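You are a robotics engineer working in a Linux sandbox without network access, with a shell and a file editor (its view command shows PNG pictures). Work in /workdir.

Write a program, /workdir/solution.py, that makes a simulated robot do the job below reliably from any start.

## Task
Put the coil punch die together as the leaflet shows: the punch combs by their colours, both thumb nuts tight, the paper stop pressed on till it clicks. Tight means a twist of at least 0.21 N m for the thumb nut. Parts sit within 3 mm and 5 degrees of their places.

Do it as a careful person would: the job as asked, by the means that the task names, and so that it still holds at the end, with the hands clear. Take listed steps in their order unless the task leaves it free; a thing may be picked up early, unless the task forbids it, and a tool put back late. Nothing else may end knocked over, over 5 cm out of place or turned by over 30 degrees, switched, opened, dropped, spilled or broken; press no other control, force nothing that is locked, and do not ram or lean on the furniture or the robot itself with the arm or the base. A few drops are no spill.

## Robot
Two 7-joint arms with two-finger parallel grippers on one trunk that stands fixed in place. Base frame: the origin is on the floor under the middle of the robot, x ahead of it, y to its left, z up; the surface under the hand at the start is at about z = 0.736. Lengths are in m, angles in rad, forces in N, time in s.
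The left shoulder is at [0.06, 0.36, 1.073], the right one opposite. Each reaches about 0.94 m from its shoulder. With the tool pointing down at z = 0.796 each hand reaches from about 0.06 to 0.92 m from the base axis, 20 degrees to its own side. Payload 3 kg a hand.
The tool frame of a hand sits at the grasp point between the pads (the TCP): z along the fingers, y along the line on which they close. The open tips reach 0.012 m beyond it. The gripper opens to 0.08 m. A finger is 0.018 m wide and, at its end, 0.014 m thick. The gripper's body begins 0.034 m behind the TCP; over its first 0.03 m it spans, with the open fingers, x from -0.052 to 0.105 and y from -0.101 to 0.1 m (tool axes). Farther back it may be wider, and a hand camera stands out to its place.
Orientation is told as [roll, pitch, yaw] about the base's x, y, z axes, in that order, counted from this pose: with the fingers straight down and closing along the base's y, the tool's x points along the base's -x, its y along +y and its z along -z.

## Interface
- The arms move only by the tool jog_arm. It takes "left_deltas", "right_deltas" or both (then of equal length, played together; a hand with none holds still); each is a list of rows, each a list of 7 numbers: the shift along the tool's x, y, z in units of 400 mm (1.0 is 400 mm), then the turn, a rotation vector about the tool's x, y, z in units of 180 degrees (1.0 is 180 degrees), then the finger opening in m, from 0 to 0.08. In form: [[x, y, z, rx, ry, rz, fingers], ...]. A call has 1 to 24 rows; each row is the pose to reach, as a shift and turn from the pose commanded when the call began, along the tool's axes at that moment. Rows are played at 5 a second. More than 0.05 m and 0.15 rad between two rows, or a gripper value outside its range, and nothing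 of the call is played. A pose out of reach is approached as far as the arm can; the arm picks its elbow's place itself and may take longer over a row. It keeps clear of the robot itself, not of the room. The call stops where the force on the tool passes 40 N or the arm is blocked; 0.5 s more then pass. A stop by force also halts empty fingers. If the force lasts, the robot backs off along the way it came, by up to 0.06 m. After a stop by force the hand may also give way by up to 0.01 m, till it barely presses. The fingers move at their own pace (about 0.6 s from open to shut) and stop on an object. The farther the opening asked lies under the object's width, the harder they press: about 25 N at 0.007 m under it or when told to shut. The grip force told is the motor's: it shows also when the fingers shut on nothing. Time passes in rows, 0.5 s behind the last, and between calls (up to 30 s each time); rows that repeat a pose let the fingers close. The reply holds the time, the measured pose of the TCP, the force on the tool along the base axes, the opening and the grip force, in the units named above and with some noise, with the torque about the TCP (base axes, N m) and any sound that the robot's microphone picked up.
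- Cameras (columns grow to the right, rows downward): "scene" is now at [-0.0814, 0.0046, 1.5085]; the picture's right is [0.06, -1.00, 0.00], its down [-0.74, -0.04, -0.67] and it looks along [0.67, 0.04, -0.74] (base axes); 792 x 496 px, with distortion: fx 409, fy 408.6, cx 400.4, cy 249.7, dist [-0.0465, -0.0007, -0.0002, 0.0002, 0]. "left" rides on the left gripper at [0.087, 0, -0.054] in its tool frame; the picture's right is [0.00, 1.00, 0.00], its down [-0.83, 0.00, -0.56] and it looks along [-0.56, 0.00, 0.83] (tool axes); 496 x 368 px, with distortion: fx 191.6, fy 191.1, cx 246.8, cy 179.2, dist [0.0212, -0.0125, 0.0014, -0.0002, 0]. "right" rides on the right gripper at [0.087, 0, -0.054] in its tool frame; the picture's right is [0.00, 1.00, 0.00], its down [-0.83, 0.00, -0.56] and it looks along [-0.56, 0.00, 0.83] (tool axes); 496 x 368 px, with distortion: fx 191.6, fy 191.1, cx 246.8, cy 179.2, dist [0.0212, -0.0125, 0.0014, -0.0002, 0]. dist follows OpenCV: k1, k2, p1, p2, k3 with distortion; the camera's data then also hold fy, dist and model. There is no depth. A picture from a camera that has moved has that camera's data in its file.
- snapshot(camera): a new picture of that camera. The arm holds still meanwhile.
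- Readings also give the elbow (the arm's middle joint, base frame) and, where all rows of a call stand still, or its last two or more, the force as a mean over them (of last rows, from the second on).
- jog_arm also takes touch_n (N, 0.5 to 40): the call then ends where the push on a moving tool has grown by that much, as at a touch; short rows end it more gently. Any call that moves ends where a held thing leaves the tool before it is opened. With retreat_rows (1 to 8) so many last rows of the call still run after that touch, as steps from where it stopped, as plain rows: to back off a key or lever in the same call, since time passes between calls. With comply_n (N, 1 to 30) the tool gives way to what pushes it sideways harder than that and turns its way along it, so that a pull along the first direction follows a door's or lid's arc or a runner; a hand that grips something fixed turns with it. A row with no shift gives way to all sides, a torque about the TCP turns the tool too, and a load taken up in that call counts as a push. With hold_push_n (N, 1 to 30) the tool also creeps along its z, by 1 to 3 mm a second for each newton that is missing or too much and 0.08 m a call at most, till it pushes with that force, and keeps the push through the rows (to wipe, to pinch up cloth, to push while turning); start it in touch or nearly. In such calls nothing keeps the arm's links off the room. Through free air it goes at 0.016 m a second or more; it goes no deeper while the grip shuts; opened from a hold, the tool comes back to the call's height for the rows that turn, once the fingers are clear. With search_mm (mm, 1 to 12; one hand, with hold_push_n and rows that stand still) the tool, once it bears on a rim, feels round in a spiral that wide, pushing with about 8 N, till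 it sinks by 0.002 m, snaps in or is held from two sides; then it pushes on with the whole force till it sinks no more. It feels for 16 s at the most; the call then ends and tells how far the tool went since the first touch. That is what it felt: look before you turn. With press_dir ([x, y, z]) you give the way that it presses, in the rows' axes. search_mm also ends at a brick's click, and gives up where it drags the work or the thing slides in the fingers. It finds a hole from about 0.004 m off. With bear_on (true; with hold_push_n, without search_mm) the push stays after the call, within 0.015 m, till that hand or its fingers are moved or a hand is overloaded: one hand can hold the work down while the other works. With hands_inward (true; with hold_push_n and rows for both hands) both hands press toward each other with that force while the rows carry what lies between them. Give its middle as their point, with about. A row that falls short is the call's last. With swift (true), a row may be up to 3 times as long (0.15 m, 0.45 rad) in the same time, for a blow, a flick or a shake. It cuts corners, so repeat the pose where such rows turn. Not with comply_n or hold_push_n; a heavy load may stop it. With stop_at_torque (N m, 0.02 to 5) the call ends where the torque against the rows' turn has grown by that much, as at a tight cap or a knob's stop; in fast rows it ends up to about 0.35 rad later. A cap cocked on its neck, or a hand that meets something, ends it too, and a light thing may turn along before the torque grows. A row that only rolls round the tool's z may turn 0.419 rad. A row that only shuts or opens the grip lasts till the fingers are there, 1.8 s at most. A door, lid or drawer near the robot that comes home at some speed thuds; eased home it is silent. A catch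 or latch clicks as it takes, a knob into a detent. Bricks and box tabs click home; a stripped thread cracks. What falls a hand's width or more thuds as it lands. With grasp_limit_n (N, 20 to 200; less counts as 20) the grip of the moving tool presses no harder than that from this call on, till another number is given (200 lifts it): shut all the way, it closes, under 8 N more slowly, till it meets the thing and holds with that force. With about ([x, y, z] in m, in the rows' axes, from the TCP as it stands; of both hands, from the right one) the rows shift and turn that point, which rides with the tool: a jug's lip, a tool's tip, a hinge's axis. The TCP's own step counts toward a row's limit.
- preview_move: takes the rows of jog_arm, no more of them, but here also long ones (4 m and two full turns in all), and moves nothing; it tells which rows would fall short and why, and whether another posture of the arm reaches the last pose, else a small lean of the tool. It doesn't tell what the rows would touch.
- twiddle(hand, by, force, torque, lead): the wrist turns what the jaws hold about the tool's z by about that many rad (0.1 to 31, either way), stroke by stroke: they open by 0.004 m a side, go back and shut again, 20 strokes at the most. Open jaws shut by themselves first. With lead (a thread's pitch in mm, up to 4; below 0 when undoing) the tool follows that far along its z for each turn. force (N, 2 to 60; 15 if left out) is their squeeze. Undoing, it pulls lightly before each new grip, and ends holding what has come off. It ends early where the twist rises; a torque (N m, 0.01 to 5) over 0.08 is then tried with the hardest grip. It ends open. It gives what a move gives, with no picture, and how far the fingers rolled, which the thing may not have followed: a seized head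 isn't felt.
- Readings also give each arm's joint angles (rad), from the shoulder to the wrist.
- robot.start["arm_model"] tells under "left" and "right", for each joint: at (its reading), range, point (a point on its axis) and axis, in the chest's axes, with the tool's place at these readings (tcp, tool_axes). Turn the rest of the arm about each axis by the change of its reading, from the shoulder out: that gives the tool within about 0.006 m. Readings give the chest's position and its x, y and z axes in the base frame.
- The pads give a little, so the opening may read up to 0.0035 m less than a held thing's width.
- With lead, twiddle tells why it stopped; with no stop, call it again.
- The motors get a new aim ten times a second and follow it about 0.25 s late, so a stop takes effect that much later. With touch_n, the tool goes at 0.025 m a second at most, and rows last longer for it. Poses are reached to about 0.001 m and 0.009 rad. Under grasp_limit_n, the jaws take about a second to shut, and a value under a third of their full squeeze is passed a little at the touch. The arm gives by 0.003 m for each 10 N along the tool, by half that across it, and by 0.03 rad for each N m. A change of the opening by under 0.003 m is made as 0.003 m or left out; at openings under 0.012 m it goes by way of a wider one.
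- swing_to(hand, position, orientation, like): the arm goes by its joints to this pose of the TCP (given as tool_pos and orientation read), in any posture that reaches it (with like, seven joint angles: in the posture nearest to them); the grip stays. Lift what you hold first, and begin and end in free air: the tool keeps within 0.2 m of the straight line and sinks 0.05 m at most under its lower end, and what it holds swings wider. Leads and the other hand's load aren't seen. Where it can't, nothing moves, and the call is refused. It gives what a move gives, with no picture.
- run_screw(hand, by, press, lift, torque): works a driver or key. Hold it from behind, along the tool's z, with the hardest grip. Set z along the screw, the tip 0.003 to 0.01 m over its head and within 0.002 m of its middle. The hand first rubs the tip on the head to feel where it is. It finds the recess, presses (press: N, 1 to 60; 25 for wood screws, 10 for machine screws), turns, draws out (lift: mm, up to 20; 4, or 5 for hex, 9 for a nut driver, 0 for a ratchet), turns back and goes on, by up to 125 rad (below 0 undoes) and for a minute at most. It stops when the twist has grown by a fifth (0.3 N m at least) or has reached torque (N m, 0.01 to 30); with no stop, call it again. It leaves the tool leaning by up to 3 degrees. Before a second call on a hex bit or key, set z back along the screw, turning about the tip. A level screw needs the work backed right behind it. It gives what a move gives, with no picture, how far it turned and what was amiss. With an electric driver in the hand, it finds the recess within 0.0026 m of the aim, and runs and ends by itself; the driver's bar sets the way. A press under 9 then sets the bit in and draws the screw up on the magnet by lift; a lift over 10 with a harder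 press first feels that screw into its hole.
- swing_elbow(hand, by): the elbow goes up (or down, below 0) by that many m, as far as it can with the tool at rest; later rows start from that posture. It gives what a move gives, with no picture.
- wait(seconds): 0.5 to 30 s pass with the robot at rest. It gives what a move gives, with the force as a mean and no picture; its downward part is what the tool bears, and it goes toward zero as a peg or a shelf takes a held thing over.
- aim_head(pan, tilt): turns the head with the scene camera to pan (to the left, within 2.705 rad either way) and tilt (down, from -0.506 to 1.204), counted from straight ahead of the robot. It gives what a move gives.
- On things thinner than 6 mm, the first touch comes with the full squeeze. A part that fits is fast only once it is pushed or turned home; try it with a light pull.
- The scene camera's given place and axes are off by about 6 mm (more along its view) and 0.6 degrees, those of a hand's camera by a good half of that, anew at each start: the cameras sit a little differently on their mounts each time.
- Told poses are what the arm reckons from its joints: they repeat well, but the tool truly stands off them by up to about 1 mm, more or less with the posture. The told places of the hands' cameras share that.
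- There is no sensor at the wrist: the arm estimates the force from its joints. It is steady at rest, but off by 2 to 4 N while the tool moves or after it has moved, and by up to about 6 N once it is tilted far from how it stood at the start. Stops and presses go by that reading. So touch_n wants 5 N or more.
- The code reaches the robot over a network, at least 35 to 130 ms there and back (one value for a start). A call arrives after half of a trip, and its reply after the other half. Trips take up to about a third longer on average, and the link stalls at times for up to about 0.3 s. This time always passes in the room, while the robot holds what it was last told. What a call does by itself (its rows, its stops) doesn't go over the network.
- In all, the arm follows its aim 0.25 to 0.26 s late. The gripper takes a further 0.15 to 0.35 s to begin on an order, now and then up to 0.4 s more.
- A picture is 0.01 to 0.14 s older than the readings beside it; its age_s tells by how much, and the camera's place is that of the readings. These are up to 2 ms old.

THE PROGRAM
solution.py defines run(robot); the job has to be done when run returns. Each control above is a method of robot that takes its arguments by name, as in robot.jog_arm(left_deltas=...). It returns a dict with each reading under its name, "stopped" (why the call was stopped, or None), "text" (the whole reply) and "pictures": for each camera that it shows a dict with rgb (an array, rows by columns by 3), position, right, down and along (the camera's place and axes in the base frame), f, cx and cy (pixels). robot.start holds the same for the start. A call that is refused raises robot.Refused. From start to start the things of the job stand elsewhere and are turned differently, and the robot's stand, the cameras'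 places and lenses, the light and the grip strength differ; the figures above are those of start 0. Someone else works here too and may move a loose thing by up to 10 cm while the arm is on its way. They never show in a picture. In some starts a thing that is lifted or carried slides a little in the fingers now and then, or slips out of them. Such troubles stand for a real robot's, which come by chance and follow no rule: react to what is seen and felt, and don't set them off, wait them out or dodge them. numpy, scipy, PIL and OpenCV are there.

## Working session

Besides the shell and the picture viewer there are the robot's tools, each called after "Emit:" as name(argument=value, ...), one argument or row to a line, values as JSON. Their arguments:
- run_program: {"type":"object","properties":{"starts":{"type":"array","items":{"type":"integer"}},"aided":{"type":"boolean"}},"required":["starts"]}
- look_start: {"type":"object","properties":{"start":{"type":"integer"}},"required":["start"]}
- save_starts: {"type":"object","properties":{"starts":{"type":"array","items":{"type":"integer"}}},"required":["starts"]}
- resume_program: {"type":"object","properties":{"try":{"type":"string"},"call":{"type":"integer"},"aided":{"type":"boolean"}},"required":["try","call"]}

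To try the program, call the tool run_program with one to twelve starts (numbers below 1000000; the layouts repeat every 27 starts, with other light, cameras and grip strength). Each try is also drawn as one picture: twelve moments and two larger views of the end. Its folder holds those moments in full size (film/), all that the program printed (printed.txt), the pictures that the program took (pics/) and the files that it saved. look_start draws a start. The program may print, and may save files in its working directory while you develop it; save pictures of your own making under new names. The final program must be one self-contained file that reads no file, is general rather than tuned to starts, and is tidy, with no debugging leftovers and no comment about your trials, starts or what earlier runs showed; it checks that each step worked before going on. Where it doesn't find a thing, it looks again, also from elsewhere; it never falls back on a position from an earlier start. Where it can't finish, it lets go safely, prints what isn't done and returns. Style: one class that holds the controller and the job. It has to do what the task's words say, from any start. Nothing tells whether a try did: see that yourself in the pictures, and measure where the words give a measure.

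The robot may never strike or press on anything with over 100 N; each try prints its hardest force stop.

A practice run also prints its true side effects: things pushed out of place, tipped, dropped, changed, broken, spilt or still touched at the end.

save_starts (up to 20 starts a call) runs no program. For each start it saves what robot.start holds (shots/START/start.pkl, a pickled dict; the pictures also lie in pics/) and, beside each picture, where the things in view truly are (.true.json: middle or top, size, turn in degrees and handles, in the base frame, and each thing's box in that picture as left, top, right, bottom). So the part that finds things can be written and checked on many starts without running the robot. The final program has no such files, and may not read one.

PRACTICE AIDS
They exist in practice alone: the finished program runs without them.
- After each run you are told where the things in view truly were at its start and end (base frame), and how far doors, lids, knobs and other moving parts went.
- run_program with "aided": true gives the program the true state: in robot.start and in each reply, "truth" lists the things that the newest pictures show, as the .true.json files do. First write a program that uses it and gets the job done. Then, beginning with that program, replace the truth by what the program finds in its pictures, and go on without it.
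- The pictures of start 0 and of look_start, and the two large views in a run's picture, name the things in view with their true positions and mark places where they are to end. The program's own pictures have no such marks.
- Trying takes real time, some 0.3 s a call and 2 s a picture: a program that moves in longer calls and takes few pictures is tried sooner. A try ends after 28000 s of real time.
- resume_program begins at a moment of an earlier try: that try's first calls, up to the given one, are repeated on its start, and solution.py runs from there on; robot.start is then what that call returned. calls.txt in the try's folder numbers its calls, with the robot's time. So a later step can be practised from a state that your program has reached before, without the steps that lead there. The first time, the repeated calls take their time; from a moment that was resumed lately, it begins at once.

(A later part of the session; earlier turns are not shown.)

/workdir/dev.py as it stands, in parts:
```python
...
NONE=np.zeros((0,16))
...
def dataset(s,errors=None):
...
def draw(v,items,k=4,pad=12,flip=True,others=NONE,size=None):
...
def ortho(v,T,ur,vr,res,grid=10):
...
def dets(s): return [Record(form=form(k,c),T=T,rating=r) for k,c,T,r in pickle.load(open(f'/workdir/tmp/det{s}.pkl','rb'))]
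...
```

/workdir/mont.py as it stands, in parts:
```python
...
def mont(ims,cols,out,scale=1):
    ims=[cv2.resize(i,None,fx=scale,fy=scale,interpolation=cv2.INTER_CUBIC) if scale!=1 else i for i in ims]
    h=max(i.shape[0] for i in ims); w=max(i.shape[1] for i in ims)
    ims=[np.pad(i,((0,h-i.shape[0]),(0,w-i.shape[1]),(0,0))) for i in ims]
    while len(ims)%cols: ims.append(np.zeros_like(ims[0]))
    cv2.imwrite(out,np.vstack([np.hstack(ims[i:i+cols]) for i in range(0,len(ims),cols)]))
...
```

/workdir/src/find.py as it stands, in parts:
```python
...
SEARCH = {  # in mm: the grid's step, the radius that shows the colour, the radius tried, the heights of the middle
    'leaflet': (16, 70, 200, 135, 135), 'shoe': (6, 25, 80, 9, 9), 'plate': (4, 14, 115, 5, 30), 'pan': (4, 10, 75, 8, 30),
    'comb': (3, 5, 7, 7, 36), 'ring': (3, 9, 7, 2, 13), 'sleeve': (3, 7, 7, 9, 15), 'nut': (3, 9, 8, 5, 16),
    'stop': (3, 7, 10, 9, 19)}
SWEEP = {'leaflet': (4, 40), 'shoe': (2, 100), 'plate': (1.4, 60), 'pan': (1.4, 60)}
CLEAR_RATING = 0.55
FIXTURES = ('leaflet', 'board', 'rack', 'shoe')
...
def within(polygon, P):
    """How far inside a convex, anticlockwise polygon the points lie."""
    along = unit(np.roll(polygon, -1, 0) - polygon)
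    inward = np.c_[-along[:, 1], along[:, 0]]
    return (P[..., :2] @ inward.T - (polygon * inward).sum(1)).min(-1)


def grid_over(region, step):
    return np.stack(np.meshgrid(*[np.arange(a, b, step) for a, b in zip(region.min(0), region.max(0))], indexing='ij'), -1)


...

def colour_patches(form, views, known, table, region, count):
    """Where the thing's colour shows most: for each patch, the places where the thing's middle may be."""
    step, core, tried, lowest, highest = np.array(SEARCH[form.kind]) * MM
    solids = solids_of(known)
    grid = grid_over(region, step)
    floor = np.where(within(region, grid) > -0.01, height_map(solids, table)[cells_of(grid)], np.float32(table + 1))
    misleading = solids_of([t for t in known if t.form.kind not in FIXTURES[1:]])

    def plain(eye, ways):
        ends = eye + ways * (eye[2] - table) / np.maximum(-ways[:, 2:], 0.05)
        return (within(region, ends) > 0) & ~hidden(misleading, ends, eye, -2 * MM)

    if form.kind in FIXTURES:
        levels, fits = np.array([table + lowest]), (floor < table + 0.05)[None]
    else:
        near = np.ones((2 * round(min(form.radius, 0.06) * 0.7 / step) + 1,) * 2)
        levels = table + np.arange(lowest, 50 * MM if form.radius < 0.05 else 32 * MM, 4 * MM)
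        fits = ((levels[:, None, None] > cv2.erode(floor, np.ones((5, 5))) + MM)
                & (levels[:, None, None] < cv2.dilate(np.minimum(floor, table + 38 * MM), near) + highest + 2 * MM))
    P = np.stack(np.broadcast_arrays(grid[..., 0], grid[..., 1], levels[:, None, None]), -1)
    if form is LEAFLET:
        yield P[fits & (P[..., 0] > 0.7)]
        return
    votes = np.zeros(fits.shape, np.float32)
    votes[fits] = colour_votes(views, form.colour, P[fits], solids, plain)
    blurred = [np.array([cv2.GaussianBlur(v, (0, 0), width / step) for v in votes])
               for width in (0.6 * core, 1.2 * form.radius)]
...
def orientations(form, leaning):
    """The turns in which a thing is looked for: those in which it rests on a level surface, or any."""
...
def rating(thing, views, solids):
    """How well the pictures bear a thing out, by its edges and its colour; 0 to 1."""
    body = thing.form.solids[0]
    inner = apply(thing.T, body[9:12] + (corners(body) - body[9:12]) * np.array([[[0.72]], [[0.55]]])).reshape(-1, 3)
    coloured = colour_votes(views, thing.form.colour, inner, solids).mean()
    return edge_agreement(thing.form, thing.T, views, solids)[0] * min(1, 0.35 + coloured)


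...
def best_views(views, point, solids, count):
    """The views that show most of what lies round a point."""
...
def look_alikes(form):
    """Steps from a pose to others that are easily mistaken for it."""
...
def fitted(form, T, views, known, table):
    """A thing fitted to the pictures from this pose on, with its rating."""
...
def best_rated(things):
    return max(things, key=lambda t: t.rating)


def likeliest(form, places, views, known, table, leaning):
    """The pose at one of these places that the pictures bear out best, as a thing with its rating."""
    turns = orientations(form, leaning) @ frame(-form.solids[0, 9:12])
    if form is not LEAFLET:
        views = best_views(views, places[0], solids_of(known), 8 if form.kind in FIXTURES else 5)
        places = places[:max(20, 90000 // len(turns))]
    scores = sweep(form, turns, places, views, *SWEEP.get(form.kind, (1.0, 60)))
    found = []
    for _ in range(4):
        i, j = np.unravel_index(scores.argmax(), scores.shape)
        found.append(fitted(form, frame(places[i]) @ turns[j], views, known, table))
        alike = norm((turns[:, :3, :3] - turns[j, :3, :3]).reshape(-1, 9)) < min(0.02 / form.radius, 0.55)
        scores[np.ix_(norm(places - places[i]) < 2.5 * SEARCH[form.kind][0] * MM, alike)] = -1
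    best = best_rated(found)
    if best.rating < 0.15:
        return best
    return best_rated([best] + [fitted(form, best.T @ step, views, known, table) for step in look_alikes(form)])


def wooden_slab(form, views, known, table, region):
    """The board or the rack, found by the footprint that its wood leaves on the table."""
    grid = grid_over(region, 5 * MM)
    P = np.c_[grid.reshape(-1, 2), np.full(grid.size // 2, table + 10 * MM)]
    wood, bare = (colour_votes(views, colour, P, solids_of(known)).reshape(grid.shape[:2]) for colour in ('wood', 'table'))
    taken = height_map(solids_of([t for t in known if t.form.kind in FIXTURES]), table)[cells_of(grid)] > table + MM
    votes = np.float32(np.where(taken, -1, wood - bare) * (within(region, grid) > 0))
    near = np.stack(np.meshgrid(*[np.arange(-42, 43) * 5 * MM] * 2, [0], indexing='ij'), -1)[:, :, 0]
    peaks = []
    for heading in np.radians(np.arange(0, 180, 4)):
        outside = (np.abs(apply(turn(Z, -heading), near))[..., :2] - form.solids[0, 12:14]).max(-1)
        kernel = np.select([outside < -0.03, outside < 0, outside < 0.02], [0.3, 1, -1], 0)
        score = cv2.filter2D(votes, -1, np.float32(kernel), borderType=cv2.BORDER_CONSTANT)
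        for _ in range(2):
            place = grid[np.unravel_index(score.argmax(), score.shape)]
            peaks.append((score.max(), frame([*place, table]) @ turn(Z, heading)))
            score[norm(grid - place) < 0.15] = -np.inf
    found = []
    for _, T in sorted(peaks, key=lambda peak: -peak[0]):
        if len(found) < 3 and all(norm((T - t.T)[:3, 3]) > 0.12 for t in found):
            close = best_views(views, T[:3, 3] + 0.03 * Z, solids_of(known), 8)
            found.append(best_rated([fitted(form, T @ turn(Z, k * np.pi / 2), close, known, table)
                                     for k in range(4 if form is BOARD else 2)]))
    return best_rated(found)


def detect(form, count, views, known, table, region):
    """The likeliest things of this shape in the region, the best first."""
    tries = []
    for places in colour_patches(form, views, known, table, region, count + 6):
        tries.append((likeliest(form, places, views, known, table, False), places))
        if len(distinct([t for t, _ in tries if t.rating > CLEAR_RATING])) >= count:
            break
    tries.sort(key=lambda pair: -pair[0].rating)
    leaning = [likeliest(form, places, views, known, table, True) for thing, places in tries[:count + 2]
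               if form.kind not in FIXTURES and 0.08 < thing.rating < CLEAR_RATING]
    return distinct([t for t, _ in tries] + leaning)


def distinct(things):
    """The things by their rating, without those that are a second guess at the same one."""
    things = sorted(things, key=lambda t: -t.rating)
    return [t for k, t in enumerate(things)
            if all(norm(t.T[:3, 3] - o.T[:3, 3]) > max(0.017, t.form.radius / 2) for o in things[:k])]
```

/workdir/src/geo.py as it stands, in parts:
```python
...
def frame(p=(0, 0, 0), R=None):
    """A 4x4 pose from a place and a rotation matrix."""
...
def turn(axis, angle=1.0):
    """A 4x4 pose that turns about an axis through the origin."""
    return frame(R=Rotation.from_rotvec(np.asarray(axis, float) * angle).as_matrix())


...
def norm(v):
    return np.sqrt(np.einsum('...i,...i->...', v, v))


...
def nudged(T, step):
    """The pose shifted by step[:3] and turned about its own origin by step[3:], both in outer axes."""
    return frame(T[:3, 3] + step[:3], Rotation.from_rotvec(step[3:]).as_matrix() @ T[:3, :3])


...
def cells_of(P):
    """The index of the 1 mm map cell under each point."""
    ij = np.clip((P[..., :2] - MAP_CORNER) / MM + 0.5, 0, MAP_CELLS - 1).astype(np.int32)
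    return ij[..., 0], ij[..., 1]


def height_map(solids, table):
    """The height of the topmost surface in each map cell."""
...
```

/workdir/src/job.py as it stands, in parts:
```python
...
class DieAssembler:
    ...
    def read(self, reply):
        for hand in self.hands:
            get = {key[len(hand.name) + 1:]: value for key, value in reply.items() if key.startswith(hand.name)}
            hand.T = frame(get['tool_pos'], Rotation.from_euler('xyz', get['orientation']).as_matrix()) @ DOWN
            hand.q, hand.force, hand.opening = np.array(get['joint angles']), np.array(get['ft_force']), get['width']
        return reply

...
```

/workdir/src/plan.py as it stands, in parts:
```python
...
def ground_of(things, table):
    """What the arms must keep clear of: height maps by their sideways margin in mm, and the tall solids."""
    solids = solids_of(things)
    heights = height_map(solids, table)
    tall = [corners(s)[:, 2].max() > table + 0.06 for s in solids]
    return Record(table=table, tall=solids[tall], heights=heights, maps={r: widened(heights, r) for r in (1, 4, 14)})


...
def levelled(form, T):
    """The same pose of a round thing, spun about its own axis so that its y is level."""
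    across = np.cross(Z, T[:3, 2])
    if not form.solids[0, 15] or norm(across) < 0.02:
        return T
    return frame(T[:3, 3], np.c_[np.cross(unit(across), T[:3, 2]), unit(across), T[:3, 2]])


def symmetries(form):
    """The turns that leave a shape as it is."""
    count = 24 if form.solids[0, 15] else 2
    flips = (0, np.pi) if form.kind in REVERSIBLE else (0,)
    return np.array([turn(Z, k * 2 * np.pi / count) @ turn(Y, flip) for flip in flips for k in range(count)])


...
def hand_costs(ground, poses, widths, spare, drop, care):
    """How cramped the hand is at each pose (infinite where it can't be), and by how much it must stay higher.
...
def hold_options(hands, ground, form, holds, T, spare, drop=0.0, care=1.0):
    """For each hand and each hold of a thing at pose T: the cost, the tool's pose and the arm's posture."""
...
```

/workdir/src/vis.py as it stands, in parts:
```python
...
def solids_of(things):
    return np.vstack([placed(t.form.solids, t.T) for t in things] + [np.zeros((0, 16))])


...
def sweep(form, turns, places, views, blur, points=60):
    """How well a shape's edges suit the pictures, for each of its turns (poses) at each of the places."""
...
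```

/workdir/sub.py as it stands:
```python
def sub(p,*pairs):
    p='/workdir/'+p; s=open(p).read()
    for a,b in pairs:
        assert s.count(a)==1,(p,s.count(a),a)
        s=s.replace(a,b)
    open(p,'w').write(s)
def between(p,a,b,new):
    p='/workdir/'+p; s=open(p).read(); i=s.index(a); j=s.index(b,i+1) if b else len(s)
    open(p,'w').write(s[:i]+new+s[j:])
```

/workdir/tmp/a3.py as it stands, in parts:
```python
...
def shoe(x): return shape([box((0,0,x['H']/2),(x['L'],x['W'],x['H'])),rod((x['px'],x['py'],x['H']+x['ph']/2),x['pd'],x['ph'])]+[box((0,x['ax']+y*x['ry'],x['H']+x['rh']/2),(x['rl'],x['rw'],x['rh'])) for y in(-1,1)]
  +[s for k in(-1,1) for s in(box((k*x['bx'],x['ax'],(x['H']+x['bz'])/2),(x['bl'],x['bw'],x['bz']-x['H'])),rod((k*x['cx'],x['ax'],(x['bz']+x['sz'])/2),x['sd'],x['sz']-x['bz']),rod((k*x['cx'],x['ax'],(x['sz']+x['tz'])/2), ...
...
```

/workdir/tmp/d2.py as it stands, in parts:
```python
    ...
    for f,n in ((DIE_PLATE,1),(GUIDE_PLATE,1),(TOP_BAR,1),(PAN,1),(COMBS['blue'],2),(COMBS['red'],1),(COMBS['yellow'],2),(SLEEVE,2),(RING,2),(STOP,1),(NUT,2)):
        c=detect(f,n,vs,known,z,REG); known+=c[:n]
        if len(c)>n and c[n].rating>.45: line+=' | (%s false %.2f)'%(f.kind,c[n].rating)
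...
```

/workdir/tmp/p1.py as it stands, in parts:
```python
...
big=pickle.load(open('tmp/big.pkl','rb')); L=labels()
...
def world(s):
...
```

```bash
cd /workdir && export OMP_NUM_THREADS=1 && python - <<'E'
from sub import *
between('src/find.py','def likeliest(','def wooden_slab(','''def polished(thing, views, known, table):
    """The thing in the pose that the pictures bear out best among those near it and those that look like it."""
    form, dice = thing.form, np.random.default_rng(0)
    for _ in range(4):
        poses = [thing.T @ step for step in look_alikes(form)]
        if thing.rating < CLEAR_RATING and form.kind not in FIXTURES:
            spread = np.r_[[2.5 * MM] * 3, [0.005 / form.radius] * 3]
            poses += [nudged(T, spread * dice.normal(size=6)) for T in [thing.T] * 8 + poses]
        best = best_rated([thing] + [fitted(form, T, views, known, table) for T in poses])
        thing, gain = best, best.rating - thing.rating
        if gain < 0.02:
            break
    return thing


def likeliest(form, places, views, known, table, leaning):
    """The pose at one of these places that the pictures bear out best, as a thing with its rating."""
    turns = orientations(form, leaning) @ frame(-form.solids[0, 9:12])
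    if form is not LEAFLET:
        views = best_views(views, places[0], solids_of(known), 8 if form.kind in FIXTURES else 5)
        places = places[:max(20, (250000 if leaning else 90000) // len(turns))]
    scores = sweep(form, turns, places, views, *SWEEP.get(form.kind, (1.0, 60)))
    found = []
    for _ in range(12 if leaning else 4):
        i, j = np.unravel_index(scores.argmax(), scores.shape)
        found.append(fitted(form, frame(places[i]) @ turns[j], views, known, table))
        alike = norm((turns[:, :3, :3] - turns[j, :3, :3]).reshape(-1, 9)) < min(0.02 / form.radius, 0.55)
        scores[np.ix_(norm(places - places[i]) < 2.5 * SEARCH[form.kind][0] * MM, alike)] = -1
    best = best_rated(found)
    return polished(best, views, known, table) if best.rating > (0.12 if leaning else 0.2) else best


''')
between('src/find.py','def detect(','def distinct(','''def rim_patches(form, views, known, table, region, count):
    """Where the rims of a round thing that stands on an end show best, whatever its colour."""
    grid = grid_over(region, 2 * MM)
    floor = cv2.erode(height_map(solids_of(known), table), np.ones((15, 15)))[cells_of(grid)]
    places = np.dstack([grid, floor - form.hull[:, 2].min()])[within(region, grid) > 0]
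    tiles = np.unique(np.floor(places[:, :2] / 0.08) @ [1, 100], return_inverse=True)[1]
    scores = np.zeros(len(places))
    for here in (tiles == k for k in range(tiles.max() + 1)):
        close = best_views(views, places[here].mean(0) + 0.03 * Z, solids_of(known), 5)
        scores[here] = sweep(form, np.eye(4)[None], places[here], close, 1.0)[:, 0]
    for _ in range(count):
        apart = norm(places - places[scores.argmax()])
        yield places[apart < 5 * MM] + form.solids[0, 9:12]
        scores[apart < 0.015] = -1


def detect(form, count, views, known, table, region):
    """The likeliest things of this shape in the region, the best first."""
    tries, found = [], []

    def enough():
        return len(distinct([t for t in found if t.rating > CLEAR_RATING])) >= count

    for places in itertools.chain(colour_patches(form, views, known, table, region, count + 9),
                                  rim_patches(form, views, known, table, region, 4) if form.solids[0, 15] else ()):
        found.append(likeliest(form, places, views, known, table, False))
        tries.append((found[-1], places))
        if enough():
            break
    tries.sort(key=lambda pair: -pair[0].rating)
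    for thing, places in tries[:count + 3]:
        if form.kind not in FIXTURES and 0.08 < thing.rating < CLEAR_RATING and not enough():
            found.append(likeliest(form, places, views, known, table, True))
    return distinct(found)


''')
sub('src/find.py',("50 * MM if form.radius < 0.05 else 32 * MM","54 * MM if form.radius < 0.05 else 32 * MM"))
E
(timeout 560 python tmp/d2.py 0 1 2 8 9 11 13 18 20 26 > tmp/o0 2>&1 & timeout 560 python tmp/d2.py 1 1 2 8 9 11 13 18 20 26 > tmp/o1 2>&1; wait); cat tmp/o0 tmp/o1
```

```text
1 4+17s  | comb blue 2mm 10deg r0.56
8 3+18s  | comb yellow 0mm 2deg r0.45
11 3+11s 
18 3+14s 
26 3+20s 
2 4+18s  | pan orange 2mm 9deg r0.63 | comb blue 2mm 7deg r0.46 | comb yellow 1mm 8deg r0.58
9 6+31s  | comb yellow 140mm 108deg r0.15 | ring gold 199mm 90deg r0.18
13 5+19s 
20 7+28s  | nut steel 0mm 1deg r0.39
```

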